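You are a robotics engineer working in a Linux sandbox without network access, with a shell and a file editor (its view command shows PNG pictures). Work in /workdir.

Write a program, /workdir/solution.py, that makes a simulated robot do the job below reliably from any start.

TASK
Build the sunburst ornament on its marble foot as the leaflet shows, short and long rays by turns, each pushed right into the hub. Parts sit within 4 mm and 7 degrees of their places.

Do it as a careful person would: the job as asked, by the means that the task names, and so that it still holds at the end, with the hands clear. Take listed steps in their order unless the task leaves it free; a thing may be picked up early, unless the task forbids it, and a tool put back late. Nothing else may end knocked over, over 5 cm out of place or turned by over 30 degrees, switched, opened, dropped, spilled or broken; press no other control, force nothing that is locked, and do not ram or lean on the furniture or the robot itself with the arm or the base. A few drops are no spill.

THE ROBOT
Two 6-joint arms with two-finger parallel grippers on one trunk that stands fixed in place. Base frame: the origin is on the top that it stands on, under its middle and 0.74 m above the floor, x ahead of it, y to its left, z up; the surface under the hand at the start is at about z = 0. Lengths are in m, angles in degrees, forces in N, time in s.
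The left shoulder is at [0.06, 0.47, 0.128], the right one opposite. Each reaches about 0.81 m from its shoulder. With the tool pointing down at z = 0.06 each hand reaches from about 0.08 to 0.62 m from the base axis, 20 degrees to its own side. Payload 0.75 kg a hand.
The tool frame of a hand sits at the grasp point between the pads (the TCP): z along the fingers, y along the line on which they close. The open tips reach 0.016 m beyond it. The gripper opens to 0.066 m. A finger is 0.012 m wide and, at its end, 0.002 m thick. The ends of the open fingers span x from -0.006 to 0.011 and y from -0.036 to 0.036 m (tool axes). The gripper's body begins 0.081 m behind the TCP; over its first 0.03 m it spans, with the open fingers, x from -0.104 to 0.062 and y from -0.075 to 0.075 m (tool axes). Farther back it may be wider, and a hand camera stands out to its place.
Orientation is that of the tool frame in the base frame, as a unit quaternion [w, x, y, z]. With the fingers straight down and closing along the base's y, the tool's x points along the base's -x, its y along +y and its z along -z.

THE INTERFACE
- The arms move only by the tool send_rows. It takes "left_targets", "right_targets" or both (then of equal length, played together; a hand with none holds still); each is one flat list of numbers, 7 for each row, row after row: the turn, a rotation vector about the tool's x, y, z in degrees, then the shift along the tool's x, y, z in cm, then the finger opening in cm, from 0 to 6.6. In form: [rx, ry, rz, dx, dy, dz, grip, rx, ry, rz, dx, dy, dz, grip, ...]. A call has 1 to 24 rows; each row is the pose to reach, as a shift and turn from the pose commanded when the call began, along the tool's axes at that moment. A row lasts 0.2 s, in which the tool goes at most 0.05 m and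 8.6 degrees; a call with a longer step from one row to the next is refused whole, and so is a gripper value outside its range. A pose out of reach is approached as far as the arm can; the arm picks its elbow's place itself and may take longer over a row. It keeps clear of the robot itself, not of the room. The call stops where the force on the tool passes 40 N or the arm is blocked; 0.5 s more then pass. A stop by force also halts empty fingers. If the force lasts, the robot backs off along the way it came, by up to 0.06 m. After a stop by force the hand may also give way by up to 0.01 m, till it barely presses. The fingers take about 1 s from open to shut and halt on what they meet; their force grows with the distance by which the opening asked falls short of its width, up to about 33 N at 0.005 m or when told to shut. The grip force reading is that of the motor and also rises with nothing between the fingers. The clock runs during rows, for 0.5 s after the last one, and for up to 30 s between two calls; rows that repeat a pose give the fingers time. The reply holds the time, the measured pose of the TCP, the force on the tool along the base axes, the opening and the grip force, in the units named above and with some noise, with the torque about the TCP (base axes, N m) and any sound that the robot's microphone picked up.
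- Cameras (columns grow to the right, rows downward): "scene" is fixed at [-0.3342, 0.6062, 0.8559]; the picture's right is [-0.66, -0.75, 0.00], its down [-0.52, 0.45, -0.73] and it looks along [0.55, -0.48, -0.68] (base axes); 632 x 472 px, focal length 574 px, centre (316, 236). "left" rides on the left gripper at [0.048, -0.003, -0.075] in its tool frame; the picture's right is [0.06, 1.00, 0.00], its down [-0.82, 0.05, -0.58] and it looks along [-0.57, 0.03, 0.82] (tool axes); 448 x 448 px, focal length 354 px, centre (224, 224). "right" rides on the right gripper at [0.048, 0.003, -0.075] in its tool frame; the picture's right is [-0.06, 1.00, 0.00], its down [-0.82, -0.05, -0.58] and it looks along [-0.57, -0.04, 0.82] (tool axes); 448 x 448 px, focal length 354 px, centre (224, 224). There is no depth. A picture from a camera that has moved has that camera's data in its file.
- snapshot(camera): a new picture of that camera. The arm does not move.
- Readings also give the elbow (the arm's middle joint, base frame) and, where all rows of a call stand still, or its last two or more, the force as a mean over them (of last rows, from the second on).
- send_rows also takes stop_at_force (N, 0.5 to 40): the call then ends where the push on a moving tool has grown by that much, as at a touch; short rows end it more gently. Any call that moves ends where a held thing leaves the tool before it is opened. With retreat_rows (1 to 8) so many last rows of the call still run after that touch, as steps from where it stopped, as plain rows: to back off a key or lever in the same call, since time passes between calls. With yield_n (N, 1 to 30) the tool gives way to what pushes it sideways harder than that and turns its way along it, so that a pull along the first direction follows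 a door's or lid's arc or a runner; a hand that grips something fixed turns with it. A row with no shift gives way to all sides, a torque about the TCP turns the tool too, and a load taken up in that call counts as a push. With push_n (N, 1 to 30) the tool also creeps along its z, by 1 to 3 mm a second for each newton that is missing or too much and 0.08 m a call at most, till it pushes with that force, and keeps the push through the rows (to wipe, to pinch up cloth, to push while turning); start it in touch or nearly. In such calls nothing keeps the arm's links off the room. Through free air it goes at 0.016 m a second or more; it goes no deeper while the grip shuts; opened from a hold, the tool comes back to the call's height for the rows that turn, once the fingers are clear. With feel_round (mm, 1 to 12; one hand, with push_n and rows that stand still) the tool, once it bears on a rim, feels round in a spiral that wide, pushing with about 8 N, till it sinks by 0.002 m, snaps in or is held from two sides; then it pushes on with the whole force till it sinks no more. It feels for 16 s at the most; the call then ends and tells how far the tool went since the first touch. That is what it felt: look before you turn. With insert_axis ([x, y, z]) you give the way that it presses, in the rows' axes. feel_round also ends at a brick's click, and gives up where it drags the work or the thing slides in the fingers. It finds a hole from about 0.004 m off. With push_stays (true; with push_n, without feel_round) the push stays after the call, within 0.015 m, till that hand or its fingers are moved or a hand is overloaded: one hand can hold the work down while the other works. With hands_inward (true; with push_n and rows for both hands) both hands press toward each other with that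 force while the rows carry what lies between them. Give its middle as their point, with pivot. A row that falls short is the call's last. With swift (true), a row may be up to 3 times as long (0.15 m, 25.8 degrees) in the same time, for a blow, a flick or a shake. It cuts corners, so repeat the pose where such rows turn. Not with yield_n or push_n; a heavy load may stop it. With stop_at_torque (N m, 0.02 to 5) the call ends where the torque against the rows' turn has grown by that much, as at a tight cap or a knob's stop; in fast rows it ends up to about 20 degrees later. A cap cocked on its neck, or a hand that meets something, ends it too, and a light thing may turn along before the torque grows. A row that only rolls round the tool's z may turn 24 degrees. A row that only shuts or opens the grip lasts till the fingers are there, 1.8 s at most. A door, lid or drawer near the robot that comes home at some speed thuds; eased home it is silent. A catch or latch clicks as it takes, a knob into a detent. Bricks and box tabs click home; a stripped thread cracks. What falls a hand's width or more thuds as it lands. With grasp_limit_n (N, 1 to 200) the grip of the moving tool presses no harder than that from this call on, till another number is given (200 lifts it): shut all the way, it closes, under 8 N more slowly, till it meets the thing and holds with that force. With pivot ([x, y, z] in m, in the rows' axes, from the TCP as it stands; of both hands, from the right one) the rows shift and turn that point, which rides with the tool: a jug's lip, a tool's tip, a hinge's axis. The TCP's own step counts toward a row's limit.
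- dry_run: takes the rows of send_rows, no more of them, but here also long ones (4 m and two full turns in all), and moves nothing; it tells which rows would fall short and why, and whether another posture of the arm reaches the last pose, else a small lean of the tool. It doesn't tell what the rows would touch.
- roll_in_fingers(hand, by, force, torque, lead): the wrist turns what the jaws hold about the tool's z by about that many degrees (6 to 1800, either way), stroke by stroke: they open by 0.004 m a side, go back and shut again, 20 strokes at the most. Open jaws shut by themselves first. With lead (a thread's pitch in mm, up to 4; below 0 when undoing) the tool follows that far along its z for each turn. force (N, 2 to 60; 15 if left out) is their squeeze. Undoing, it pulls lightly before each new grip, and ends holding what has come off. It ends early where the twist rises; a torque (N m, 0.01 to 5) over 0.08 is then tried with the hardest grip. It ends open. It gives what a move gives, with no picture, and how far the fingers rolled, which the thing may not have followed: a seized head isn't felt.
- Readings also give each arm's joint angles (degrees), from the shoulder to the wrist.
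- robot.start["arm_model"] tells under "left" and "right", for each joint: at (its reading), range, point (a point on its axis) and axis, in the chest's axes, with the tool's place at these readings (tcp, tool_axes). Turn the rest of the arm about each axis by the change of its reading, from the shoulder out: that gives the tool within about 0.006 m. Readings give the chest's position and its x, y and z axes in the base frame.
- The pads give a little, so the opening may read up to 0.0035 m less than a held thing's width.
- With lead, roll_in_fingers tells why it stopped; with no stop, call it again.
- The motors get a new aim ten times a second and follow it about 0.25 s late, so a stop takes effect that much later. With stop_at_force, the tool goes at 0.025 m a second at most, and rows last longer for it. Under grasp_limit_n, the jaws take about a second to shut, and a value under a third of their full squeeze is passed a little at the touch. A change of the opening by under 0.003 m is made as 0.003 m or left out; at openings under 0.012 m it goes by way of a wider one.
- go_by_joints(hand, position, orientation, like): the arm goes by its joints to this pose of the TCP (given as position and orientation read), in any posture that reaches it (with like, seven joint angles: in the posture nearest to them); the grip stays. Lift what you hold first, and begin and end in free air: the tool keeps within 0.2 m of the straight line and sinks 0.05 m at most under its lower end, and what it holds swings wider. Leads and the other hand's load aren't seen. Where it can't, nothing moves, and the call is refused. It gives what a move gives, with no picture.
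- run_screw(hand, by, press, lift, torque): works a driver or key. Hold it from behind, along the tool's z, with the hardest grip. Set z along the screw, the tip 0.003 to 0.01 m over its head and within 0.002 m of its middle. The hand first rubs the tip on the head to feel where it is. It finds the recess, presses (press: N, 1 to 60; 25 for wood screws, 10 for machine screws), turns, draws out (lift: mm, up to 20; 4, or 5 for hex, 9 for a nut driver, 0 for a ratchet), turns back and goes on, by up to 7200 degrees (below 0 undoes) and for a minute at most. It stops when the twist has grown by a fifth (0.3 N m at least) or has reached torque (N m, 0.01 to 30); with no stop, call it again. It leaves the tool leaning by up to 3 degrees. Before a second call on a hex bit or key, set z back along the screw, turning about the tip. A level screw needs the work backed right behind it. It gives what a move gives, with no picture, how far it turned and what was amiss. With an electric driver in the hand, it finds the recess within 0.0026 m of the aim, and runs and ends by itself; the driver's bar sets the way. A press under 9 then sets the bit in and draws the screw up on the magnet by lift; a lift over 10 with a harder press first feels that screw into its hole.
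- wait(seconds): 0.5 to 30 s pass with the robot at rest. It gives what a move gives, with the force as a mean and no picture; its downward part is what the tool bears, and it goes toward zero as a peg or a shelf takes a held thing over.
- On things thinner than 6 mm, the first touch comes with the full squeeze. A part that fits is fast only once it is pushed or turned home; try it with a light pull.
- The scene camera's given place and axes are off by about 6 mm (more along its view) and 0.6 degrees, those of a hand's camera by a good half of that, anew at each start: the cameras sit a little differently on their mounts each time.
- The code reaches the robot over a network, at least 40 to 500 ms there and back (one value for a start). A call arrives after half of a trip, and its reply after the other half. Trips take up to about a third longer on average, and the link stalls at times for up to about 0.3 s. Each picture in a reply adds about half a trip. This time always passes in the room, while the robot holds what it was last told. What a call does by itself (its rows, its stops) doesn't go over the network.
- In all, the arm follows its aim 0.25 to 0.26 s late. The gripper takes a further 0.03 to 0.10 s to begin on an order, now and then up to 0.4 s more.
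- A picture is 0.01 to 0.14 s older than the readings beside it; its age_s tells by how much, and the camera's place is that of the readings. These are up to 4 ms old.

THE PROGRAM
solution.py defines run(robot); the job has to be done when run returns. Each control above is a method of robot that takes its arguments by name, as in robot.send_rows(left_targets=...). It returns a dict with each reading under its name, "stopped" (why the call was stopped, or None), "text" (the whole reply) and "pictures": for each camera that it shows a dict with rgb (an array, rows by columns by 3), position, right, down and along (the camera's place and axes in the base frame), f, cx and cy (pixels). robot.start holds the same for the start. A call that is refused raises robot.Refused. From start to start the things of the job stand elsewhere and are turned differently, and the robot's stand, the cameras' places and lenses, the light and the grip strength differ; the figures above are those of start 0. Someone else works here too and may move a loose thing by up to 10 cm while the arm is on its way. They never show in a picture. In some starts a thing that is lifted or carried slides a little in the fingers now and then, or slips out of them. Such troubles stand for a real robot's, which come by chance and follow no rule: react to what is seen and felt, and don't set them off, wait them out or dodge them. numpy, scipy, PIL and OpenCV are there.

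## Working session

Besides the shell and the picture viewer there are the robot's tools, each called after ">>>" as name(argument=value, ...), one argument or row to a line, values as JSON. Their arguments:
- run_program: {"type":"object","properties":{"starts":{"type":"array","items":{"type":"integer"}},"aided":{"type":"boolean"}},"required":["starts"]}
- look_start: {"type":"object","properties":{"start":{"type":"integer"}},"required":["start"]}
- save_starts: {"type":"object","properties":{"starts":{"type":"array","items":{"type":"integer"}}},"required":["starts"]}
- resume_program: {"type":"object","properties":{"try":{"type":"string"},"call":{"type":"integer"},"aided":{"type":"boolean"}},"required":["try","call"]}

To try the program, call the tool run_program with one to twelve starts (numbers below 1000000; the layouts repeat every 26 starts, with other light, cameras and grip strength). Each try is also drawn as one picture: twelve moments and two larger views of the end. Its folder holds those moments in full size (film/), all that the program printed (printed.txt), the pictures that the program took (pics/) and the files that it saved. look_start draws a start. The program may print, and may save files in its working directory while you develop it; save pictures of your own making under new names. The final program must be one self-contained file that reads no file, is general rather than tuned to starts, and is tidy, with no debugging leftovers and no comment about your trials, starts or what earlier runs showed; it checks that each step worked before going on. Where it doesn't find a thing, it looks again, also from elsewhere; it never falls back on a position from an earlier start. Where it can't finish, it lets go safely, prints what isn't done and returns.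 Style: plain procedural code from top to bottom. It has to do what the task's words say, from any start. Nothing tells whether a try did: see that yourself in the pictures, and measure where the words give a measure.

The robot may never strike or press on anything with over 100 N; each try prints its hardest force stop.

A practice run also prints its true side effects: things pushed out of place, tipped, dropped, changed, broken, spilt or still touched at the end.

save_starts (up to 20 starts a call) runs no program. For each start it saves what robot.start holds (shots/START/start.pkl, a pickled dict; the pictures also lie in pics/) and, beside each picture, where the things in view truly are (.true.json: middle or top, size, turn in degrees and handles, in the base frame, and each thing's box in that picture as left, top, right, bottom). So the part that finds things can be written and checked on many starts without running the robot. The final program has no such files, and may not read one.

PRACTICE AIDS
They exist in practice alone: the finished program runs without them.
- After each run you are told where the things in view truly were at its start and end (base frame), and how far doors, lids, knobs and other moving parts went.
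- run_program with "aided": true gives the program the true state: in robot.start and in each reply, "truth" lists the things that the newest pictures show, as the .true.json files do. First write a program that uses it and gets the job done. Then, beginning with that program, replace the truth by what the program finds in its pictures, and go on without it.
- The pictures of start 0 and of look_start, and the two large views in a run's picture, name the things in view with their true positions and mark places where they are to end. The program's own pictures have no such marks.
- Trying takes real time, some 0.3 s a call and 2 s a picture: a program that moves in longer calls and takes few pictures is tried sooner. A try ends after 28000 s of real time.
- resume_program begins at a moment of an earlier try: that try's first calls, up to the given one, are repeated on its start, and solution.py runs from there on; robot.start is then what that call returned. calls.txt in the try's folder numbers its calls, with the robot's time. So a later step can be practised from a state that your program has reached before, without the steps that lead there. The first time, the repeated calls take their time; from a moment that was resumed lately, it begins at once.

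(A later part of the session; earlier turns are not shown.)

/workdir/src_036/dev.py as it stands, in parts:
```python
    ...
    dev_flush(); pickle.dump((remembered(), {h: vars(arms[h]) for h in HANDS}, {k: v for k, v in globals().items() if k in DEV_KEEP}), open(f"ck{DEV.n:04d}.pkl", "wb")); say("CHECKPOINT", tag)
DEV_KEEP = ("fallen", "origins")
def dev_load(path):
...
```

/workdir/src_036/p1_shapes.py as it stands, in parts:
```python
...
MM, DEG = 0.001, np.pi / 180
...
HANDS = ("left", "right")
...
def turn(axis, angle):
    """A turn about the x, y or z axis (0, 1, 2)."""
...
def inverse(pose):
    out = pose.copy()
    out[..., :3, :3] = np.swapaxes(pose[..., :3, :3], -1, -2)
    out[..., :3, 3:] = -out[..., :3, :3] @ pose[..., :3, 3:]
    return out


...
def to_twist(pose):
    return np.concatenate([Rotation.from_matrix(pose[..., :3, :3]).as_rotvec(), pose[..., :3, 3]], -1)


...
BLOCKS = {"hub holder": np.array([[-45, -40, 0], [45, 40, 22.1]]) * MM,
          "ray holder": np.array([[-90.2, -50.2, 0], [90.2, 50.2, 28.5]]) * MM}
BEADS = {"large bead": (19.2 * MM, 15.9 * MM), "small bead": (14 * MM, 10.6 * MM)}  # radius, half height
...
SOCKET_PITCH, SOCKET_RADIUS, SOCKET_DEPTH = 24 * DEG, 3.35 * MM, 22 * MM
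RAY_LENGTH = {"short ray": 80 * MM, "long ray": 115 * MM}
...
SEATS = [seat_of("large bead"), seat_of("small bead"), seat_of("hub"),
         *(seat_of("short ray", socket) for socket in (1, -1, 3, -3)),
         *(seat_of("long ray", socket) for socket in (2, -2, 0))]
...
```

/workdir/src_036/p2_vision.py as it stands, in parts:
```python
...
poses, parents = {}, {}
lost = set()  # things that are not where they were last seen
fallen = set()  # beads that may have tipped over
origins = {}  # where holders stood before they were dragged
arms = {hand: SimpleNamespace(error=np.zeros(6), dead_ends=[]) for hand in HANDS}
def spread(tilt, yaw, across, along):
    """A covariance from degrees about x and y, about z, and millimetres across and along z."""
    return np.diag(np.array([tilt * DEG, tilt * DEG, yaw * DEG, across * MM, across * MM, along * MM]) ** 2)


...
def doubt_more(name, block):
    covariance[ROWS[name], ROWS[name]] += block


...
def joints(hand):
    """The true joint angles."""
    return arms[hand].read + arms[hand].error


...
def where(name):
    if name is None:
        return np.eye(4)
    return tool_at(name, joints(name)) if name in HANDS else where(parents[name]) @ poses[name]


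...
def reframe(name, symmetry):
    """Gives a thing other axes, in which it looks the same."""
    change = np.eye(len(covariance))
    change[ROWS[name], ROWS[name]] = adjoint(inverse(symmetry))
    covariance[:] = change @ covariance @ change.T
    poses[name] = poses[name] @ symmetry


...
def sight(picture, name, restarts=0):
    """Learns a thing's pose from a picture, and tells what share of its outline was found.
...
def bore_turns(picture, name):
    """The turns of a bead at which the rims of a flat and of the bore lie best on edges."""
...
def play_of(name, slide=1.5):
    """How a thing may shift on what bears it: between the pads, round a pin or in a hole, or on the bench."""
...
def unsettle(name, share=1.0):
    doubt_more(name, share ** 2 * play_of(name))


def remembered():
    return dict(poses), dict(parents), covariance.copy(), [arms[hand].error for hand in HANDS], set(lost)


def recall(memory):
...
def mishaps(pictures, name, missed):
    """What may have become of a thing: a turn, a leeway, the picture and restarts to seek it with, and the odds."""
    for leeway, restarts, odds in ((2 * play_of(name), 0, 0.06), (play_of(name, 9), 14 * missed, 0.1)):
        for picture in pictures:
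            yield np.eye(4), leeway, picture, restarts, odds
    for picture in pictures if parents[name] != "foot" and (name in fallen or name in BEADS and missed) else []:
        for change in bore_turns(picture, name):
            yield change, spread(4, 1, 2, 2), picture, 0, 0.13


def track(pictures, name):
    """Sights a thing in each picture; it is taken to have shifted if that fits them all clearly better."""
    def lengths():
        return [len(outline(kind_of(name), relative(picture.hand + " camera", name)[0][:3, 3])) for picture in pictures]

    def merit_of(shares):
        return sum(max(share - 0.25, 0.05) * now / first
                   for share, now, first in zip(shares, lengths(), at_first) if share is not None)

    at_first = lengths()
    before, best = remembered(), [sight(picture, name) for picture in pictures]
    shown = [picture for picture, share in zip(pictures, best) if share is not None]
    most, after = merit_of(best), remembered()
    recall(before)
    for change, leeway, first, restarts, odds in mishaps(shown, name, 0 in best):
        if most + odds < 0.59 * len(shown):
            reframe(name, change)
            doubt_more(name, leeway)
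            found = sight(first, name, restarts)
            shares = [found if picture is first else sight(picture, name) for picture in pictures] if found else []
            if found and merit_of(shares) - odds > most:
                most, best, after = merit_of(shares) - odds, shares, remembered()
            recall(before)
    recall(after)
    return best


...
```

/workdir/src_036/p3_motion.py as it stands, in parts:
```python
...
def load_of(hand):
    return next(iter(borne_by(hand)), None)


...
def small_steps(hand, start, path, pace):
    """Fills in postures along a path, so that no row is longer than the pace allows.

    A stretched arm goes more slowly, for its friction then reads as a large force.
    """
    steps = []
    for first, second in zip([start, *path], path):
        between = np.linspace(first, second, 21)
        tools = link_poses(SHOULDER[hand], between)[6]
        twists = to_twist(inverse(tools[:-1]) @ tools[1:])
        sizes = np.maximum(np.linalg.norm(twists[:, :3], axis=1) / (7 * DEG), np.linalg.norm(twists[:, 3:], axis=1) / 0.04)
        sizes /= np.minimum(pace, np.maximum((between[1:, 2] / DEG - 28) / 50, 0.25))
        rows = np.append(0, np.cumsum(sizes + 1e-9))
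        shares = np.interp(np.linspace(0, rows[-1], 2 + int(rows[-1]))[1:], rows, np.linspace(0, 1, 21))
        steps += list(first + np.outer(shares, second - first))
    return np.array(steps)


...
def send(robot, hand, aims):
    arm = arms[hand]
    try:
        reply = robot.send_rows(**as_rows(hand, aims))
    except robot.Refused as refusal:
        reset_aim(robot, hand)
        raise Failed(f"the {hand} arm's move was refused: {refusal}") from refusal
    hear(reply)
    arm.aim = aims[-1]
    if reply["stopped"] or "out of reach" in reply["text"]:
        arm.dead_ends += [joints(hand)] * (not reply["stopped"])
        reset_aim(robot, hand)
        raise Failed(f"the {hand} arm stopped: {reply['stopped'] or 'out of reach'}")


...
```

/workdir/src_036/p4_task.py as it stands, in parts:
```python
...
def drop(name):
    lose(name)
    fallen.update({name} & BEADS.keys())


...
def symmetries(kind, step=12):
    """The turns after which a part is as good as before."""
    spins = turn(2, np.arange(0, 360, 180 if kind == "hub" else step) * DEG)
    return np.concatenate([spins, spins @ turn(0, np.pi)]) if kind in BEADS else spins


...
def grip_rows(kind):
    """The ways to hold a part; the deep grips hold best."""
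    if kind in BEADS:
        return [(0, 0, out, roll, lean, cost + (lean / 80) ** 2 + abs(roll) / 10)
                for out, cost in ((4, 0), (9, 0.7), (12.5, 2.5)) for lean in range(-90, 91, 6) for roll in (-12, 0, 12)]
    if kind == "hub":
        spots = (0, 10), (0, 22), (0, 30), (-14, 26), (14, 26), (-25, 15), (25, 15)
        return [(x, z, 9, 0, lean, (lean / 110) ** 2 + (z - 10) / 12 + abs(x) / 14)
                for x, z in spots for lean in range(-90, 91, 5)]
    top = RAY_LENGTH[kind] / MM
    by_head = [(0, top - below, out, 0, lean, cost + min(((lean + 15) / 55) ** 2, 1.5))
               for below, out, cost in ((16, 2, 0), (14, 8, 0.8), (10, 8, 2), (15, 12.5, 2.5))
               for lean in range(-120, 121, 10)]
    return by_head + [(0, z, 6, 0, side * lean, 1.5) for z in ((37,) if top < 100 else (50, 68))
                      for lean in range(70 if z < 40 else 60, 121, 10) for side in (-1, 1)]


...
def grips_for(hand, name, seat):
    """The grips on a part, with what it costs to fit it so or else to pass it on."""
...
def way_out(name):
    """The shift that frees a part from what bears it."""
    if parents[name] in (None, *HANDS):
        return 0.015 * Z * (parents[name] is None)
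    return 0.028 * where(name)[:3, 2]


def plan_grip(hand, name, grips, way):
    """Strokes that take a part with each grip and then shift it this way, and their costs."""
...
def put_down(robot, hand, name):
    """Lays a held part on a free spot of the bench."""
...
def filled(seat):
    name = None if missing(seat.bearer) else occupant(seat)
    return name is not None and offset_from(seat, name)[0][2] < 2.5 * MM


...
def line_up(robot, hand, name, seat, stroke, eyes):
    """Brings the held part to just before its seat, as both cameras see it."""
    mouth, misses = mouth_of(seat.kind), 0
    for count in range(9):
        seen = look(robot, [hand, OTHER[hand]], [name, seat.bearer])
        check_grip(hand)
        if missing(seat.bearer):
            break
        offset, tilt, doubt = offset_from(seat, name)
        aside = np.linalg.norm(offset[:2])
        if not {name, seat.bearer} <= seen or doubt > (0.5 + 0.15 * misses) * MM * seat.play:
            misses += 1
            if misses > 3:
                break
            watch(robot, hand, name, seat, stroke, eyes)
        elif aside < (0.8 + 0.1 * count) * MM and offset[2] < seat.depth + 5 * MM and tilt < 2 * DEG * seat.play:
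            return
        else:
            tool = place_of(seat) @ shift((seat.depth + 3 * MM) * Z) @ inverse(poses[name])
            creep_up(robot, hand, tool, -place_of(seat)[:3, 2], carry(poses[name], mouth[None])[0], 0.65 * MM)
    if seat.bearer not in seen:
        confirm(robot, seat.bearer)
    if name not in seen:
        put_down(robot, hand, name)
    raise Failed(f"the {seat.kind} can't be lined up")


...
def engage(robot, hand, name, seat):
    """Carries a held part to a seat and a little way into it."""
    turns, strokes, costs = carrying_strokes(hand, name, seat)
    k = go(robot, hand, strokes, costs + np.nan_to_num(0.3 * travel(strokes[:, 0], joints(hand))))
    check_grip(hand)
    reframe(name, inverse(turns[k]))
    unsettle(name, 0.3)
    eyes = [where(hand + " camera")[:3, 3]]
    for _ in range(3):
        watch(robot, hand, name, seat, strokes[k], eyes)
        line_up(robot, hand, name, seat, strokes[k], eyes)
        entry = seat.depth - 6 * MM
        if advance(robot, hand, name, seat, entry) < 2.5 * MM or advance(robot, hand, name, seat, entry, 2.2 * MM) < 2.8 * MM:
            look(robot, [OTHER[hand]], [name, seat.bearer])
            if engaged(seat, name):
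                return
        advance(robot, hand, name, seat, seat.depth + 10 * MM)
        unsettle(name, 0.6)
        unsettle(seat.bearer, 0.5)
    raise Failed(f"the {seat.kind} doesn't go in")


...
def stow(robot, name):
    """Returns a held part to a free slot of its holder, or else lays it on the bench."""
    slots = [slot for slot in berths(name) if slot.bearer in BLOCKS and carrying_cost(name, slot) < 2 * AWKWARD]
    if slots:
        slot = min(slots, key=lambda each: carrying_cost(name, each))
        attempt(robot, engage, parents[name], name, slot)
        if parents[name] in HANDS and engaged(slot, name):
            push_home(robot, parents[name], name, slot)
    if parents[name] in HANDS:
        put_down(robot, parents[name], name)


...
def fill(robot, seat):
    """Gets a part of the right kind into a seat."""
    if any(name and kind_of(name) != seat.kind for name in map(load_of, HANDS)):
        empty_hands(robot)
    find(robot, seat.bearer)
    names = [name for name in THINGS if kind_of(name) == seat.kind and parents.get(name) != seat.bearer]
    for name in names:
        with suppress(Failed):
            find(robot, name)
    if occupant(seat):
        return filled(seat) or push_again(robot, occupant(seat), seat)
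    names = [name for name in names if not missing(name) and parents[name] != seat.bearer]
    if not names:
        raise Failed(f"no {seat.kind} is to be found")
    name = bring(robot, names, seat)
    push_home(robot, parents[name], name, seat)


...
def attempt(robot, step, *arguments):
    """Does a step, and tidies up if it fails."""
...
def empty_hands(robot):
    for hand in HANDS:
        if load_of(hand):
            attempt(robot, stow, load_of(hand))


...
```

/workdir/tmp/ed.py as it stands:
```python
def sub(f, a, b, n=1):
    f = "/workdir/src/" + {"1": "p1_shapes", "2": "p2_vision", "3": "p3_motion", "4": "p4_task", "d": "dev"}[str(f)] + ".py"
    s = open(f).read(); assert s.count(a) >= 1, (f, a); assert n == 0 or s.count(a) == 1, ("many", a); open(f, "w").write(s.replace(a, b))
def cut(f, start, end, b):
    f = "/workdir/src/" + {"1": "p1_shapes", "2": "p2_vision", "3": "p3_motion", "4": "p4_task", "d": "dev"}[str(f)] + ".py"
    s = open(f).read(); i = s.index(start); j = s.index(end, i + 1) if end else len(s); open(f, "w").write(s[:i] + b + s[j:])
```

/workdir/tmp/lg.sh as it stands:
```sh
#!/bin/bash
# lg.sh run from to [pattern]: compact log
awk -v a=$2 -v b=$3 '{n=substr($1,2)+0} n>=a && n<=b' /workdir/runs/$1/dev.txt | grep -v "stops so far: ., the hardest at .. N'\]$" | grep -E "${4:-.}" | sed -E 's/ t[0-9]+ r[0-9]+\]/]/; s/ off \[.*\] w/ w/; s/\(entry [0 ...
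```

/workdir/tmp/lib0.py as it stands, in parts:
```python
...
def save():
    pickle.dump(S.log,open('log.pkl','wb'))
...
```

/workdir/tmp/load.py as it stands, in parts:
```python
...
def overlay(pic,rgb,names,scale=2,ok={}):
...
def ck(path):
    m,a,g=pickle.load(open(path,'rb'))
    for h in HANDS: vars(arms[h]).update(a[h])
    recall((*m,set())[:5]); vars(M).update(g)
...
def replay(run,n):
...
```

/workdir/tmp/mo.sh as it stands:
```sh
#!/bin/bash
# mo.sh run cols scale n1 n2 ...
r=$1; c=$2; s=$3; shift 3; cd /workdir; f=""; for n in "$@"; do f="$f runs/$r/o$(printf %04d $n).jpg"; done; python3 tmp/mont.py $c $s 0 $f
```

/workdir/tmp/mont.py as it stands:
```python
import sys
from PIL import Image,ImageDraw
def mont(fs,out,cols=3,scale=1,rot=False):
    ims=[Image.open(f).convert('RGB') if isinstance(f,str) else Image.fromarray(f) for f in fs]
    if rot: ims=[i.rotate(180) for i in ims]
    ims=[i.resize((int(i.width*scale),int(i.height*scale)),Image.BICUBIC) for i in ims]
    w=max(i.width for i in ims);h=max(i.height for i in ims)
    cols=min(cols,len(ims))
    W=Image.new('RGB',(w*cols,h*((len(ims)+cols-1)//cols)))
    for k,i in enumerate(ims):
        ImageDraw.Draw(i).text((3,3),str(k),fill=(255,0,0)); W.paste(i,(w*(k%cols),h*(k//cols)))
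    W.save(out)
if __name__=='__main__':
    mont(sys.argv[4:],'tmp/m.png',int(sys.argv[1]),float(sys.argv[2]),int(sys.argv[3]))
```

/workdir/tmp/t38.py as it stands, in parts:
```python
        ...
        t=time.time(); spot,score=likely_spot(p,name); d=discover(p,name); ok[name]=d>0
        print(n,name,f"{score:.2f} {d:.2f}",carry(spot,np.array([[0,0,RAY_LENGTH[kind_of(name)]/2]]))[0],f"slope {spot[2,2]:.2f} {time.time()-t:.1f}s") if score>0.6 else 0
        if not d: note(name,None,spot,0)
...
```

```bash
cd /workdir && W=230 tmp/lg.sh 036_start53 95 175 | head -90
```

```text
[95] mouth [-0.33 -0.16 6.23] tilt 0.2 +-0.25 F [1.9, -2.0, 4.4] w 26.7
[96] mouth [ 0.48 -0.07 0.62] tilt 0.1 +-0.25 F [0.7, 2.2, 9.4] w 26.7
[97] pic 97 right foot:0.86/1 
[97] seen [ 0.65 -0.22 0.87] tilt 0.0 +-0.35
[98] grip left 57 -> 56.7 mm 0.1 N
[101] pic 100 left foot:0.66/1 foot:0.67/1 foot:0.66/1 foot:0.67/1 foot:0.67/1 sr0:0.60/0
[101] pic 101 right foot:0.87/1 foot:0.87/1 foot:0.88/0 foot:0.87/1 foot:0.88/0 
[101] seen [ 0.7 -0.28 0.83] tilt 0.3 +-0.66
[101] FITTED small bead 0 [ 0.7 -0.28 0.83] True hub [-0.28 0.13 62.4 ] rot [0.18 0.16 0.05]
[101] CHECKPOINT fitted small bead
[101] PICK hub right skew 0
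[102] grip right 34 -> 34.0 mm 0.0 N
[105] go approach right [ 65. 48. 69. 98. 44. -115.] cost 6.1 best 6.1 of 43
[106] pic 106 right hub:0.74/9 hub:0.73/5 hub:0.72/5
[108] creep 2 calls; miss [ 1.27 -0.13 -0.44] rot [ 0.05 0.11 -0.32]
[109] pic 109 right hub:0.77/9 hub:0.78/4
[110] grip right 0 -> 17.6 mm 23.9 N
[112] pic 112 right hub:0.78/0 hub:0.78/0
[112] in hand pad [24.33 0.16 13.46] lean -75 roll -0 w 17.6
[112] INSERT hub right
[114] REPLY stopped in row 3 (right hand): the force on the tool passed its limit at 40 N (the readings are from after the stop); the commanded pose is now the measured one ['stopped in row 3 (right hand): the force on the tool pa
[115] TROUBLE Failed('the right arm stopped: stopped in row 3 (right hand): the force on the tool passed its limit at 40 N (the readings are from after the stop); the commanded pose is now the measured one') lost set()
[115] CHECKPOINT recovered
[115] INSERT hub right
[117] mouth [ 0.48 0.04 33.63] tilt 0.7 +-0.53 F [5.3, 11.3, -9.4] w 17.6
[117] go engage right [ 73. -7. 138. 146. 30. -155.] cost 1.6 best 1.6 of 1
[120] grip left 66 -> 65.7 mm 0.2 N
[120] go move_to_view left [-47. 35. 92. -79. 100. -40.] cost 3.5 best 3.5 of 73
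[122] pic 121 right hub:0.17/10 hub:0.28/7 hub:0.79/3 hub:0.75/7
[122] pic 122 left foot:0.66/5 foot:0.66/3 foot:0.66/3 hub:0.05/0 hub:0.13/4 hub:0.54/4 hub:0.62/8
[122] seen [-3.28 0.39 48.59] tilt 2.0 +-0.31
[123] mouth [ 1.28 0.27 20.51] tilt 0.4 +-0.30 F [1.2, 1.0, 5.5] w 17.6
[124] mouth [ 1.43 -0.65 20.8 ] tilt 0.6 +-0.30 F [0.2, -1.7, 4.1] w 17.6
[125] mouth [ 0.71 0.67 20.82] tilt 0.4 +-0.30 F [1.1, 0.3, 3.8] w 17.6
[126] mouth [-0.24 -0.13 22.27] tilt 0.1 +-0.30 F [0.3, -0.1, 3.5] w 17.6
[126] creep 4 calls; miss [0.62 0.13 0.45] rot [ 0.07 -0.05 0.12]
[128] pic 127 right hub:0.75/1 hub:0.76/0 hub:0.70/20 hub:0.76/0 hub:0.70/20
[128] pic 128 left foot:0.66/4 foot:0.66/3 foot:0.66/3 hub:0.41/1 hub:0.39/7 hub:0.45/1 hub:0.41/8 hub:0.45/2
[128] seen [-0.07 -0.14 22.28] tilt 0.2 +-0.24
[129] mouth [-1.92 -0.1 20.86] tilt 1.1 +-0.25 F [0.1, -2.0, 8.1] w 17.6
[130] mouth [-2.55 0.42 20.78] tilt 0.9 +-0.24 F [2.5, 8.5, -3.7] w 17.6
[131] mouth [ 0.55 -0.07 26.42] tilt 0.7 +-0.25 F [1.6, 2.3, -12.6] w 17.6
[133] go move_to_view left [ -51. 52. 60. -76. 112. -133.] cost 5.5 best 5.5 of 58
[135] pic 134 right hub:0.78/1 hub:0.79/0 hub:0.79/3 hub:0.79/0 hub:0.78/2
[135] pic 135 left foot:0.80/4 hub:0.43/4 hub:0.43/3 hub:0.44/2 hub:0.43/3 hub:0.46/3
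[135] seen [-0.16 0.25 28.41] tilt 0.4 +-0.34
[136] mouth [ 0.52 -0. 22.53] tilt 0.3 +-0.34 F [0.6, -0.1, 3.5] w 17.6
[136] creep 1 calls; miss [ 0.6 0.01 -0.35] rot [-0.18 0.22 0.08]
[138] pic 137 right hub:0.79/0 hub:0.79/0 hub:0.78/3 hub:0.79/0 hub:0.78/3
[138] pic 138 left foot:0.80/1 hub:0.44/5 hub:0.44/4 hub:0.44/1 hub:0.44/3 hub:0.44/2
[138] seen [ 0.6 -0.01 22.46] tilt 0.3 +-0.28
[139] mouth [-1.79 0.48 20.69] tilt 1.1 +-0.29 F [0.7, -1.2, 8.2] w 17.6
[140] mouth [-2.51 0.13 20.72] tilt 0.9 +-0.29 F [3.9, 8.7, -3.9] w 17.6
[141] mouth [ 0.83 0.5 26.49] tilt 0.8 +-0.29 F [3.6, 3.8, -9.3] w 17.6
[144] go move_to_view left [-73. -12. 127. -45. 27. -19.] cost 5.9 best 5.9 of 71
[146] pic 145 right hub:0.79/0 hub:0.79/0 hub:0.77/5 hub:0.79/0 hub:0.78/2
[146] pic 146 left foot:0.77/1 foot:0.77/1 hub:0.53/2 hub:0.53/2 hub:0.54/1 hub:0.53/2 hub:0.52/1 sr1:0.73/1
[146] seen [-0.58 0.52 29.98] tilt 0.2 +-0.37
[147] mouth [ 0.52 0.38 22.6 ] tilt 0.1 +-0.37 F [-0.3, 0.8, 3.8] w 17.6
[147] creep 1 calls; miss [ 0.55 -0.37 -0.37] rot [ 0.22 0.11 -0.04]
[149] pic 148 right hub:0.78/0 hub:0.78/0 hub:0.76/10 hub:0.78/0 hub:0.75/11
[149] pic 149 left foot:0.80/1 hub:0.45/4 hub:0.47/5 hub:0.50/1 hub:0.47/6 hub:0.50/1
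[149] seen [ 0.51 0.23 22.5 ] tilt 0.2 +-0.29
[150] mouth [-2.04 -0.29 20.76] tilt 0.9 +-0.29 F [-0.1, -1.5, 8.9] w 17.6
[151] mouth [-1.98 -0.35 20.9 ] tilt 0.7 +-0.29 F [1.4, 7.4, -4.2] w 17.6
[152] mouth [ 0.92 -0.54 26.3 ] tilt 0.7 +-0.29 F [1.9, 2.7, -12.6] w 17.6
[152] TROUBLE Failed("the hub doesn't go in") lost set()
[152] CHECKPOINT recovered
[152] STOW hub
[152] INSERT hub right
[155] mouth [ 2.58 -2.96 29.73] tilt 0.7 +-1.63 F [-7.1, -17.9, 1.1] w 17.6
[155] go engage right [ 68. 52. 57. 85. 40. -100.] cost 1.4 best 1.4 of 1
[158] go move_to_view left [ -7. -1. 138. -50. 76. -155.] cost 3.3 best 3.3 of 32
[160] pic 159 right hub:0.77/0 hub:0.78/0 hub:0.72/7 hub:0.78/0 hub:0.70/9
[160] pic 160 left foot:0.57/30 hub:0.43/1 hub:0.44/1 hub:0.48/2 hub:0.43/1 hub:0.49/4
[160] seen [ 2.14 -3.04 29.47] tilt 0.8 +-0.29
[161] mouth [ 2.45 1.38 15.52] tilt 0.3 +-0.29 F [0.6, -0.9, 3.4] w 17.6
[162] mouth [ 0.07 -0.52 15.32] tilt 0.2 +-0.29 F [3.0, 1.1, 2.6] w 17.6
[163] mouth [ 0.43 -0.77 15.34] tilt 0.2 +-0.29 F [1.9, 1.4, 0.8] w 17.6
[164] mouth [ 1.53 -0.78 15.5 ] tilt 0.5 +-0.29 F [-3.7, -10.1, 2.3] w 17.6
[164] creep 4 calls; miss [ 3.79 0.83 -0.38] rot [-0.4 0.45 0.17]
[166] pic 165 right hub:0.77/1 hub:0.78/0 hub:0.77/7 hub:0.78/0 hub:0.78/5
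[166] pic 166 left hub:0.40/4 hub:0.43/2 hub:0.44/1 hub:0.43/2 hub:0.43/1
[166] seen [ 1.67 -0. 15.49] tilt 0.6 +-0.20
[167] mouth [-0.27 -0.03 19.89] tilt 0.3 +-0.20 F [0.6, 1.0, 2.0] w 17.6
[167] creep 1 calls; miss [-0.93 0.02 -0.02] rot [ 0.03 -0.06 -0.35]
[169] pic 168 right hub:0.77/1 hub:0.78/0 hub:0.74/8 hub:0.78/0 hub:0.74/7
[169] pic 169 left hub:0.34/10 hub:0.44/6 hub:0.42/1 hub:0.43/6 hub:0.43/1
[169] seen [ 0.03 -0.06 19.53] tilt 0.3 +-0.22
[170] mouth [-0.23 -1.7 14.7 ] tilt 0.2 +-0.22 F [-6.8, -14.6, 4.7] w 17.6
```

```bash
cd /workdir/tmp && cat > e1.py <<'EOF'
from ed import *
sub(2, '''    for picture in pictures if parents[name] != "foot" and (name in fallen''', '''    if name == "hub" and parents[name] in HANDS:  # swung by one socket, it looks much the same
        for picture, side in product(pictures, (-1, 1)):
            yield turn(1, side * SOCKET_PITCH), 2 * play_of(name), picture, 0, 0.1
    for picture in pictures if parents[name] != "foot" and (name in fallen''')
sub(4, "(z - 10) / 12 + abs(x) / 14)", "(z - 10) / 12 + abs(x) / 7)")
sub(3, "np.maximum((between[1:, 2] / DEG - 28) / 50, 0.25)", "np.maximum((between[1:, 2] / DEG - 35) / 65, 0.2)")
sub(3, '''        arm.dead_ends += [joints(hand)] * (not reply["stopped"])
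''', '''        arm.dead_ends.append(joints(hand))
''')
EOF
python3 e1.py && cat > t_flip.py <<'EOF'
from load import *
run='/workdir/runs/036_start53'
for a,b in ((121,122),(127,128),(134,135),(137,138),(145,146),(148,149),(159,160),(165,166)):
    p1=replay(run,a); p2=replay(run,b); p1.stance=p2.stance
    h0=poses['hub'].copy()
    M.track([p1,p2],'foot')
    t=time.time(); r=M.track([p1,p2],'hub')
    print(a,b,np.round([x or 0 for x in r],2),(to_twist(inverse(h0)@poses['hub'])*np.repeat([1/DEG,1000],3)).round(1),f'{time.time()-t:.1f}s')
EOF
python3 t_flip.py
```

```text
121 122 [0.74 0.61] [ 0.   2.8 -1.2 -2.9  0.6 14.9] 2.6s
127 128 [0.76 0.4 ] [-0. -0.  0.  0.  0. -0.] 1.7s
134 135 [0.78 0.43] [-0.1  0.1  0.5 -0.1 -0.3  0.1] 1.6s
137 138 [0.79 0.44] [ 0.  -0.   0.1  0.1 -0.1 -0. ] 1.5s
145 146 [0.76 0.6 ] [-0.  24.1 -0.  -0.1  0.1  0.1] 1.7s
148 149 [0.72 0.57] [ 0.  23.8  0.   0.1 -0.1 -0.2] 1.7s
159 160 [0.76 0.47] [-0.  23.9  0.2 -0.2 -0.1  0.1] 1.6s
165 166 [0.77 0.46] [-0.  23.9  0.   0.2  0.  -0.2] 1.7s
```

```bash
cd /workdir && W=200 tmp/lg.sh 036_start61 0 2000 "PICK|TROUBLE|CHECKPOINT|SEARCH|go approach|INJ|discover short ray . 0\.[4-9]|discover long ray . 0\.[4-9]" | cut -c1-170 | tail -70; ls runs/036_start61/*.pkl | tr '\n' ' '
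```

```text
[201] PICK short ray 2 right skew 0
[204] go approach right [ 57. -31. 142. 0. 60. 2.] cost 1.7 best 1.7 of 505
[231] CHECKPOINT fitted short ray 2
[231] PICK short ray 0 left skew 0
[237] go approach left [-64. 44. 75. -90. 45. 111.] cost 4.1 best 4.1 of 52
[246] INJECT short ray 0 [ 0. -0. 0.]
[249] CHECKPOINT injected
[249] TROUBLE Failed('the short ray has slipped out') lost set()
[251] CHECKPOINT recovered
[251] SEARCH short ray 0
[256] pic 256 right sr0:0.14/0 sr0:0.12/0 sr0:0.16/0 sr0:0.12/1 sr0:0.17/3 sr0:0.22/7 sr0:0.07/1 sr0:0.09/2 sr0:0.12/2 <discover short ray 0 0.58> lr0:0.76/2 lr1:0.84/1 l
[259] TROUBLE Failed('no short ray is in reach') lost set()
[259] CHECKPOINT recovered
[259] PICK short ray 0 right skew 0
[262] go approach right [ 73. -5. 136. 6. 23. 19.] cost 17.3 best 17.3 of 3
[267] TROUBLE Failed('the right arm stopped: stopped in row 6 (right hand): the force on the tool passed its limit at 40 N (the readings are from after the stop); the com
[267] CHECKPOINT recovered
[267] PICK short ray 0 right skew 0
[269] go approach right [ 73. -5. 136. 6. 22. 19.] cost 15.7 best 15.7 of 3
[272] TROUBLE Failed('the right arm stopped: stopped in row 8 (right hand): the force on the tool passed its limit at 40 N (the readings are from after the stop); the com
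[272] CHECKPOINT recovered
[272] PICK short ray 0 right skew 0
[274] go approach right [ 73. -5. 136. 6. 23. 19.] cost 16.3 best 16.3 of 3
[277] TROUBLE Failed('the right arm stopped: stopped in row 8 (right hand): the force on the tool passed its limit at 40 N (the readings are from after the stop); the com
[277] CHECKPOINT recovered
[277] PICK short ray 0 right skew 0
[279] go approach right [ 73. -5. 136. 6. 23. 19.] cost 16.1 best 16.1 of 3
[283] TROUBLE Failed('the right arm stopped: stopped in row 6 (right hand): the force on the tool passed its limit at 40 N (the readings are from after the stop); the com
[283] CHECKPOINT recovered
[283] PICK long ray 2 right skew 0
[286] go approach right [ 54. -14. 123. -12. 85. 133.] cost 1.7 best 1.7 of 1066
[317] CHECKPOINT fitted long ray 2
[317] PICK long ray 0 left skew 0
[321] go approach left [ -65. 46. 72. -108. 37. -58.] cost 4.2 best 4.2 of 92
[348] CHECKPOINT fitted long ray 0
[348] PICK long ray 1 right skew 0
[351] go approach right [ 66. 0. 112. -19. 93. 147.] cost 1.9 best 1.9 of 985
[379] CHECKPOINT fitted long ray 1
[390] PICK short ray 0 right skew 0
[393] go approach right [ 70. -0. 128. 12. 36. 11.] cost 18.5 best 18.5 of 3
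[406] go approach left [ -53. 46. 92. -141. 94. -64.] cost 10.7 best 10.7 of 18
[420] go approach right [ 34. 4. 87. 44. 94. -33.] cost 10.5 best 10.5 of 571
[432] TROUBLE Failed('the right arm finds no way there') lost set()
[432] CHECKPOINT recovered
[438] go approach left [ -36. 12. 100. -61. 55. -153.] cost 10.1 best 10.1 of 49
[455] go approach right [ 35. -12. 118. 43. 51. 19.] cost 10.2 best 10.2 of 992
[463] TROUBLE Failed('the right arm finds no way there') lost set()
[463] CHECKPOINT recovered
[491] PICK short ray 0 right skew 0
[494] go approach right [ 48. -31. 141. 7. 62. -8.] cost 8.7 best 8.7 of 770
[507] go approach left [-44. 16. 111. -81. 66. 54.] cost 11.0 best 11.0 of 46
[522] go approach right [ 53. -16. 111. 19. 64. -4.] cost 10.1 best 10.1 of 774
[525] go approach right [ 54. -17. 115. 20. 60. -5.] cost 10.1 best 10.1 of 761
[528] go approach right [ 53. -10. 105. 19. 71. -5.] cost 10.0 best 10.0 of 842
[538] TROUBLE Failed('the right arm finds no way there') lost set()
[538] CHECKPOINT recovered
[545] go approach left [ -44. 21. 107. -101. 59. -44.] cost 10.9 best 10.9 of 48
[559] go approach right [ 54. -12. 114. 9. 40. -17.] cost 10.1 best 10.1 of 933
[570] TROUBLE Failed('the right arm finds no way there') lost set()
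[570] CHECKPOINT recovered
[591] PICK short ray 0 right skew 0
[594] go approach right [ 47. -30. 139. 10. 64. -61.] cost 8.7 best 8.7 of 753
[608] go approach left [ -58. 27. 100. -115. 46. -60.] cost 11.4 best 11.4 of 44
[624] go approach right [29. 15. 93. 53. 86. -1.] cost 9.7 best 9.7 of 912
[633] TROUBLE Failed('the right arm finds no way there') lost set()
[633] CHECKPOINT recovered
[640] go approach left [-51. -5. 113. -35. 49. 34.] cost 10.1 best 10.1 of 51
[654] go approach right [ 46. 26. 101. 103. 55. 33.] cost 9.7 best 9.7 of 594
[663] TROUBLE Failed('the right arm finds no way there') lost set()
[663] CHECKPOINT recovered
runs/036_start61/ck0029.pkl runs/036_start61/ck0066.pkl runs/036_start61/ck0099.pkl runs/036_start61/ck0131.pkl runs/036_start61/ck0168.pkl runs/036_start61/ck0201.pkl runs/036_start61/ck0231.pkl runs/036_start61/ck0249.pkl runs/036_start61/ck0251.pkl runs/036_start61/ck0259.pkl runs/036_start61/ck0267.pkl runs/036_start61/ck0272.pkl runs/036_start61/ck0277.pkl runs/036_start61/ck0283.pkl runs/036_start61/ck0317.pkl runs/036_start61/ck0348.pkl runs/036_start61/ck0379.pkl runs/036_start61/ck0432.pkl runs/036_start61/ck0463.pkl runs/036_start61/ck0538.pkl runs/036_start61/ck0570.pkl runs/036_start61/ck0633.pkl runs/036_start61/ck0663.pkl runs/036_start61/log.pkl runs/036_start61/raw.pkl 
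```

```bash
cd /workdir/tmp && cat > t_flip2.py <<'EOF'
from load import *
for run in sys.argv[1:]:
    raw=pickle.load(open(run+'/raw.pkl','rb'))
    ns=[r[0] for r in raw]; out=[]
    k=0
    while k<len(raw):
        n,h,m,a=raw[k]
        if m[1].get('hub') in HANDS:
            group=[n]
            if k+1<len(raw) and raw[k+1][0]==n+1 and raw[k+1][1]!=h: group.append(n+1); k+=1
            ps=[replay(run,x) for x in group]
            h0=poses['hub'].copy(); M.track(ps,'foot'); r=M.track(ps,'hub')
            d=to_twist(inverse(h0)@poses['hub'])[1]/DEG
            out.append(f"{n}:{'/'.join(f'{x or 0:.2f}' for x in r)}"+(f' FLIP {d:.0f}' if abs(d)>8 else ''))
        k+=1
    print(run[-11:],' '.join(out),flush=True)
EOF
(python3 t_flip2.py ../runs/030_* ../runs/036_start6* > f1.txt &  python3 t_flip2.py ../runs/031_* ../runs/029_* > f2.txt; wait); cat f1.txt f2.txt
```

```text
030_start28 100:0.63 106:0.66/0.59 112:0.64/0.59 118:0.63/0.50 121:0.64/0.55 124:0.56 127:0.58
030_start34 128:0.66 134:0.67/0.54 139:0.68/0.51 145:0.66/0.50 149:0.55 152:0.58
030_start45 126:0.57 132:0.59/0.60 136:0.60/0.54 139:0.61 142:0.60
030_start46 125:0.65 130:0.67/0.68 136:0.66/0.66 139:0.68 142:0.70
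030_start48 
030_start51 169:0.61 174:0.54/0.40 180:0.58/0.37 184:0.54/0.44 187:0.50 190:0.47
036_start61 109:0.62 115:0.60/0.47 121:0.61/0.48 124:0.48 127:0.56
036_start62 153:0.51 158:0.65/0.62 163:0.61/0.63 166:0.60 169:0.62
036_start64 118:0.68 125:0.74/0.55 131:0.71/0.56 137:0.68/0.51 141:0.49 143:0.51
031_start54 125:0.60 131:0.64/0.39 137:0.62/0.50 FLIP -24 141:0.63/0.42 144:0.42 147:0.45
031_start60 123:0.59 129:0.59/0.63 135:0.58/0.57 141:0.58/0.55 145:0.52 148:0.55
031_start71 116:0.67 122:0.66/0.71 127:0.66/0.64 130:0.61 133:0.66
031_start72 107:0.00 112:0.00/0.00 116:0.53/0.37 121:0.78/0.39 FLIP 20 127:0.74/0.39 FLIP 23 130:0.38 133:0.39
031_start74 204:0.59 210:0.63/0.76 216:0.65/0.74 220:0.64/0.71 223:0.70 226:0.67
031_start77 145:0.68 151:0.62/0.64 157:0.66/0.59 161:0.63 164:0.64
029_start25 
```

```bash
cd /workdir/tmp && cat > t_flip3.py <<'EOF'
from load import *
ims=[]
for run,group in (('031_start54',(137,138)),('031_start72',(121,122)),('036_start53',(145,146))):
    run='../runs/'+run
    ps=[replay(run,x) for x in group]; M.track(ps,'foot'); base=remembered()
    for s in (-1,0,1):
        recall(base); reframe('hub',turn(1,s*SOCKET_PITCH)); doubt_more('hub',2*play_of('hub'))
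        r=[sight(p,'hub') for p in ps]
        print(run[-11:],s,np.round([x or 0 for x in r],2),(to_twist(inverse(base[0]['hub'])@poses['hub'])*np.repeat([1/DEG,1000],3)).round(1))
        if s==0:
            for p in ps: ims.append(overlay(p,p.rgb,['hub'],1,{'hub':1}))
im=np.vstack([np.hstack(ims[0::2]),np.hstack(ims[1::2])]); Image.fromarray(im).save('m.png')
EOF
python3 t_flip3.py; W=200 ./lg.sh 031_start72 100 135
```

```text
031_start54 -1 [0.63 0.43] [  0.1 -24.2   0.2   0.2  -0.   -0.7]
031_start54 0 [0.62 0.41] [ 0.1 -0.1  0.1  0.2 -0.  -0.7]
031_start54 1 [0.62 0.42] [-0.1 23.8  0.2  0.2 -0.  -0.7]
031_start72 -1 [0.5  0.39] [ -0.3 -25.9  -0.1  -0.6  -0.2   0.1]
031_start72 0 [0.56 0.37] [-0.3  1.4 -0.1 -0.6 -0.2  0.1]
031_start72 1 [0.76 0.39] [-0.3 19.8 -0.2 -0.7 -0.2  0. ]
036_start53 -1 [0.8 0.5] [ -0.  -24.8   0.   -0.1   0.1   0.1]
036_start53 0 [0.79 0.53] [-0.   0.2 -0.  -0.2  0.1  0.1]
036_start53 1 [0.76 0.6 ] [-0.  24.1 -0.  -0.2  0.1  0.1]
[103] creep 4 calls; miss [ 0.4 -0.76 0.65] rot [ 0.01 0.44 -0.1 ]
[104] pic 104 left hub:0.54/5 hub:0.57/1 hub:0.58/1
[105] grip left 0 -> 17.5 mm 32.8 N
[107] pic 107 left hub:0.26/8 hub:0.25/6 hub:0.34/4
[107] in hand pad [0.5 0.6 9.36] lean -70 roll 0 w 17.5
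[107] INSERT hub left
[109] mouth [-4.21 11.24 32.18] tilt 1.3 +-3.33 F [2.7, 11.6, -1.4] w 17.5
[109] go engage left [ -74. -2. 129. -135. 22. 144.] cost 2.7 best 2.7 of 1
[111] go move_to_view right [ 57. 5. 107. 46. 56. -129.] cost 3.3 best 3.3 of 52
[113] pic 112 left hub:0.23/14 hub:0.24/7 hub:0.25/3 sr1:0.62/3 sr2:0.64/2 sr3:0.72/4
[113] pic 113 right foot:0.61/22 foot:0.68/6 foot:0.68/6 hub:0.06/1 hub:0.07/2 hub:0.27/8
[113] seen [-4.55 10.98 32.12] tilt 1.3 +-3.46
[115] go move_to_view right [ 73. -1. 103. 22. 56. 47.] cost 5.7 best 5.7 of 56
[117] pic 116 left hub:0.22/8 hub:0.26/11 hub:0.33/5 hub:0.53/8 sr1:0.66/0 sr2:0.65/2 sr3:0.69/1
[117] pic 117 right foot:0.60/13 foot:0.62/1 foot:0.62/0 hub:0.08/1 hub:0.12/7 hub:0.40/8
[117] seen [-8.61 11.7 10.61] tilt 10.3 +-0.34
[118] mouth [-2.62 0.01 20.91] tilt 0.5 +-0.34 F [-0.5, 2.1, 5.8] w 17.5
[119] mouth [-1.18 -1.99 21.38] tilt 0.3 +-0.34 F [-1.4, 3.7, 7.1] w 17.5
[120] mouth [ 0.18 0.08 21.6 ] tilt 0.3 +-0.34 F [0.1, 0.5, 5.7] w 17.5
[120] creep 3 calls; miss [1.34 0.09 0.44] rot [0.05 0.25 0.17]
[122] pic 121 left hub:0.53/7 hub:0.58/1 hub:0.59/1 hub:0.59/1 hub:0.62/8
[122] pic 122 right foot:0.74/4 foot:0.74/1 foot:0.74/1 hub:0.37/2 hub:0.36/2 hub:0.45/6 hub:0.42/2 hub:0.43/2
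[122] seen [ 4.71 -0.26 21.8 ] tilt 6.8 +-0.29
[123] mouth [-1.22 0.16 19.57] tilt 0.5 +-0.30 F [-0.9, -0.4, 4.2] w 17.5
[124] mouth [-0.7 0.74 21.11] tilt 0.6 +-0.30 F [0.6, -0.6, 4.1] w 17.5
[125] mouth [-0.61 0.55 21.18] tilt 0.3 +-0.30 F [0.8, 0.3, 1.5] w 17.5
[126] mouth [-0.79 -0.44 23.42] tilt 0.1 +-0.30 F [-1.0, 0.1, 3.0] w 17.5
[126] creep 4 calls; miss [-0.16 -0.44 -0.89] rot [0.24 0.12 0.14]
[128] pic 127 left hub:0.54/16 hub:0.60/0 hub:0.61/2 hub:0.60/0 hub:0.61/3
[128] pic 128 right foot:0.73/2 foot:0.73/0 foot:0.73/0 hub:0.38/3 hub:0.40/1 hub:0.39/1 hub:0.40/2 hub:0.38/2
[128] seen [ 0.08 -0.15 23.41] tilt 0.9 +-0.30
[129] mouth [-0.19 0.3 13.23] tilt 0.2 +-0.30 F [0.1, -0.6, 3.7] w 17.5
[130] pic 130 right foot:0.74/4 foot:0.76/0 hub:0.38/1 hub:0.41/1 hub:0.40/1
[130] seen [-0.13 0.39 13.2 ] tilt 0.3 +-0.26
[131] mouth [-0. 0.56 5.03] tilt 0.3 +-0.26 F [1.6, -0.5, 4.1] w 17.5
[132] mouth [0.81 0.46 1.08] tilt 0.3 +-0.26 F [-0.3, 1.4, 6.9] w 17.5
[133] pic 133 right foot:0.75/2 foot:0.76/0 hub:0.40/2 hub:0.42/2 hub:0.41/1
[133] seen [0.41 0.54 1.01] tilt 0.1 +-0.41
[134] grip left 48 -> 47.6 mm 0.1 N
```

View /workdir/tmp/m.png

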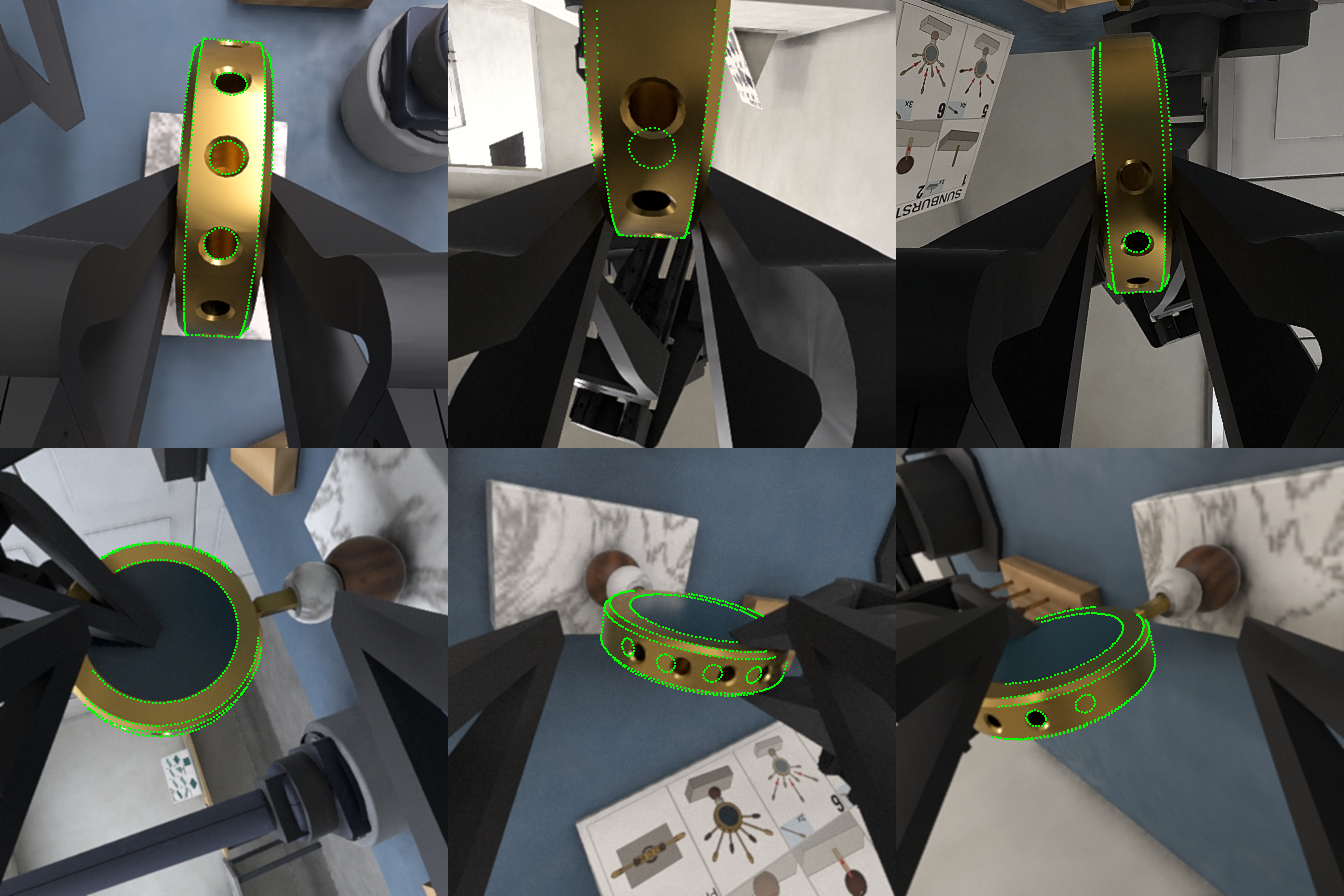

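```bash
cd /workdir/tmp && cat > e2.py <<'EOF'
from ed import *
cut(2, '    if name == "hub" and parents[name] in HANDS:  # swung', 'def track(', '''    for picture in pictures:
        if name == "hub" and parents[name] in HANDS:  # only its sockets show a swing, and they are all alike
            for angle, side in product(range(4, 29 if name in upset else 9, 4), (-1, 1)):
                yield turn(1, side * angle * DEG), play_of(name) / 2, picture, 0, 0.06 + angle / 600
        elif name in BEADS and parents[name] != "foot" and (name in upset or missed):
            for change in bore_turns(picture, name):
                yield change, spread(4, 1, 2, 2), picture, 0, 0.13


''')
sub(2, 'fallen = set()  # beads that may have tipped over', 'upset = set()  # beads that may have tipped over, and the hub if it may have swung far in the fingers')
sub(2, 'in fallen', 'in upset', 0)
sub(4, 'fallen.update({name} & BEADS.keys())', 'upset.update({name} & BEADS.keys())')
sub(4, '''        unsettle(name, 0.6)
        unsettle(seat.bearer, 0.5)
''', '''        unsettle(name, 0.6)
        unsettle(seat.bearer, 0.5)
        upset.update({name} & {"hub"})
''')
sub('d', '"fallen"', '"upset"')
EOF
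python3 e2.py && grep -n "fallen" ../src/*.py; sed -i 's/^run=/M.upset.add("hub")\nrun=/' t_flip.py; python3 t_flip.py
sed -i 's/^for run in sys.argv\[1:\]:/if os.environ.get("UP"): M.upset.add("hub")\nfor run in sys.argv[1:]:/; s/>8 else/>2.5 else/' t_flip2.py
(python3 t_flip2.py ../runs/030_* ../runs/036_start6* ../runs/031_* > f1.txt &  UP=1 python3 t_flip2.py ../runs/031_* ../runs/030_* > f2.txt; wait); cat f1.txt; echo; cat f2.txt
```

```text
121 122 [0.74 0.61] [ 0.   2.8 -1.2 -2.9  0.6 14.9] 4.6s
127 128 [0.73 0.42] [-0.1 23.9  0.1  0.1 -0.  -0.1] 6.4s
134 135 [0.78 0.44] [-0.1  0.1  0.5 -0.1 -0.3  0.1] 5.8s
137 138 [0.79 0.44] [ 0.  -0.   0.1  0.1 -0.1 -0. ] 5.7s
145 146 [0.76 0.6 ] [-0.  24.1 -0.  -0.1  0.1  0.1] 6.3s
148 149 [0.73 0.58] [ 0.1 23.8  0.1  0.1 -0.1 -0.2] 6.2s
159 160 [0.76 0.45] [-0.1 23.9  0.1 -0.2 -0.1  0.1] 5.6s
165 166 [0.76 0.48] [-0.  23.9  0.1  0.2 -0.  -0.2] 5.9s
030_start28 100:0.63 106:0.66/0.52 112:0.64/0.53 118:0.63/0.57 121:0.64/0.55 124:0.56 127:0.58
030_start34 128:0.65 134:0.67/0.54 139:0.67/0.50 145:0.66/0.50 149:0.55 152:0.58
030_start45 126:0.57 132:0.59/0.60 136:0.60/0.54 139:0.55 142:0.60
030_start46 125:0.65 130:0.67/0.68 136:0.66/0.66 139:0.68 142:0.69
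030_start48 
030_start51 169:0.61 174:0.56/0.40 180:0.58/0.37 184:0.56/0.43 187:0.49 190:0.48
036_start61 109:0.62 115:0.60/0.46 121:0.61/0.48 124:0.48 127:0.57
036_start62 153:0.53 158:0.63/0.62 163:0.61/0.63 166:0.60 169:0.62
036_start64 118:0.68 125:0.75/0.54 131:0.71/0.55 137:0.68/0.51 141:0.49 143:0.51
031_start54 125:0.63 131:0.63/0.40 137:0.61/0.40 141:0.62/0.41 144:0.42 147:0.44
031_start60 123:0.59 129:0.59/0.63 135:0.58/0.57 141:0.59/0.55 145:0.52 148:0.55
031_start71 116:0.67 122:0.67/0.72 127:0.66/0.64 130:0.61 133:0.68
031_start72 107:0.00 112:0.41/0.45 FLIP -8 116:0.54/0.37 FLIP 6 121:0.68/0.44 FLIP -7 127:0.61/0.40 130:0.38 133:0.39
031_start74 204:0.59 210:0.62/0.76 216:0.65/0.74 220:0.63/0.71 223:0.70 226:0.68
031_start77 145:0.69 151:0.61/0.63 157:0.66/0.59 161:0.63 164:0.64

031_start54 125:0.60 131:0.64/0.42 137:0.62/0.48 FLIP -24 141:0.63/0.42 144:0.42 147:0.44
031_start60 123:0.59 129:0.59/0.63 135:0.58/0.57 141:0.59/0.55 145:0.52 148:0.55
031_start71 116:0.66 122:0.66/0.72 127:0.66/0.64 130:0.61 133:0.68
031_start72 107:0.00 112:0.59/0.55 116:0.58/0.43 121:0.59/0.46 FLIP -30 127:0.73/0.42 FLIP 24 130:0.38 133:0.39
031_start74 204:0.59 210:0.63/0.76 216:0.65/0.74 220:0.63/0.71 223:0.70 226:0.68
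031_start77 145:0.68 151:0.62/0.63 157:0.66/0.59 161:0.63 164:0.63
030_start28 100:0.63 106:0.65/0.59 112:0.64/0.53 118:0.64/0.57 121:0.64/0.55 124:0.56 127:0.58
030_start34 128:0.66 134:0.67/0.54 139:0.68/0.50 145:0.66/0.50 149:0.55 152:0.58
030_start45 126:0.57 132:0.59/0.60 136:0.60/0.54 139:0.55 142:0.60
030_start46 125:0.65 130:0.67/0.68 136:0.66/0.66 139:0.68 142:0.70
030_start48 
030_start51 169:0.61 174:0.53/0.48 180:0.58/0.36 184:0.55/0.44 187:0.48 190:0.47
```

```bash
cd /workdir/tmp && cat > e3.py <<'EOF'
from ed import *
sub(4, '''    """Returns a held part to a free slot of its holder, or else lays it on the bench."""''',
 '''    """Returns a held part to a free slot, or else lays it on the bench; but the hub can't be taken up from there."""''')
sub(4, '''    if parents[name] in HANDS:
        put_down(robot, parents[name], name)
''', '''    if parents[name] in HANDS and name != "hub":
        put_down(robot, parents[name], name)
''')
sub(4, '''    if name not in seen:
        put_down(robot, hand, name)
''', '''    if name not in seen and name != "hub":
        put_down(robot, hand, name)
''')
sub(4, '''    empty_hands(robot)
    for holder in BLOCKS:
''', '''    empty_hands(robot)
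    for hand in filter(load_of, HANDS):
        attempt(robot, put_down, hand, load_of(hand))
    for holder in BLOCKS:
''')
EOF
python3 e3.py; cat > t_lie.py <<'EOF'
from load import *
ck('../runs/036_start61/ck0259.pkl')
for h in HANDS: arms[h].dead_ends=[]
name='short ray 0'; seat=[s for s in SEATS if not M.filled(s)][0]; print(seat.kind,seat.socket, where(name)[:3,3],where(name)[:3,2], where('foot')[:3,3], where('foot')[:3,0])
orig=M.grip_rows
def show():
    t=time.time()
    grips={h:grips_for(h,name,seat) for h in HANDS}
    rows=np.array(M.grip_rows(seat.kind)); n=len(symmetries(seat.kind))
    for h in HANDS:
        p=plan_grip(h,name,grips[h],way_out(name)); k=p.costs.argmin()
        print(h,p.best,np.isfinite(p.costs).sum(),rows[k//n],grips[h].costs[k],(p.strokes[k,2]/DEG).round(),f'{time.time()-t:.1f}s')
show()
def more(kind):
    top=RAY_LENGTH[kind]/MM
    return orig(kind)+[(0,z,13,0,side*lean,3.5) for z in ((25,37) if top<100 else (30,50,68)) for lean in range(60,121,10) for side in (-1,1)]
M.grip_rows=more; show()
EOF
python3 t_lie.py; ls ../runs/036_start61/ | grep -E "^o02(5|6)"
```

```text
short ray -3 [ 0.118 -0.164  0.003] [0.631 0.773 0.06 ] [0.14 0.   0.  ] [-0. -1.  0.]
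left inf 0 [   0.    64.     2.     0.  -120.     1.5] inf [-87.  nan  nan  nan  nan  nan] 0.6s
right 17.053001733970948 3 [   0.    65.    12.5    0.  -110.     4. ] 5.580017370066322 [ 73.   4. 135.   8.  15.  17.] 0.7s
left inf 0 [   0.    64.     2.     0.  -120.     1.5] inf [-87.  nan  nan  nan  nan  nan] 0.5s
right 17.053001733970948 3 [   0.    65.    12.5    0.  -110.     4. ] 5.580017370066322 [ 73.   4. 135.   8.  15.  17.] 0.5s
o0256.jpg
o0259.jpg
o0263.jpg
```

```bash
cd /workdir/tmp && ./mo.sh 036_start61 3 0.5 256 259 263; ls ../runs/036_start61/ | grep -E "^o02(6|7)"
```

```text
o0263.jpg
o0270.jpg
o0275.jpg
```

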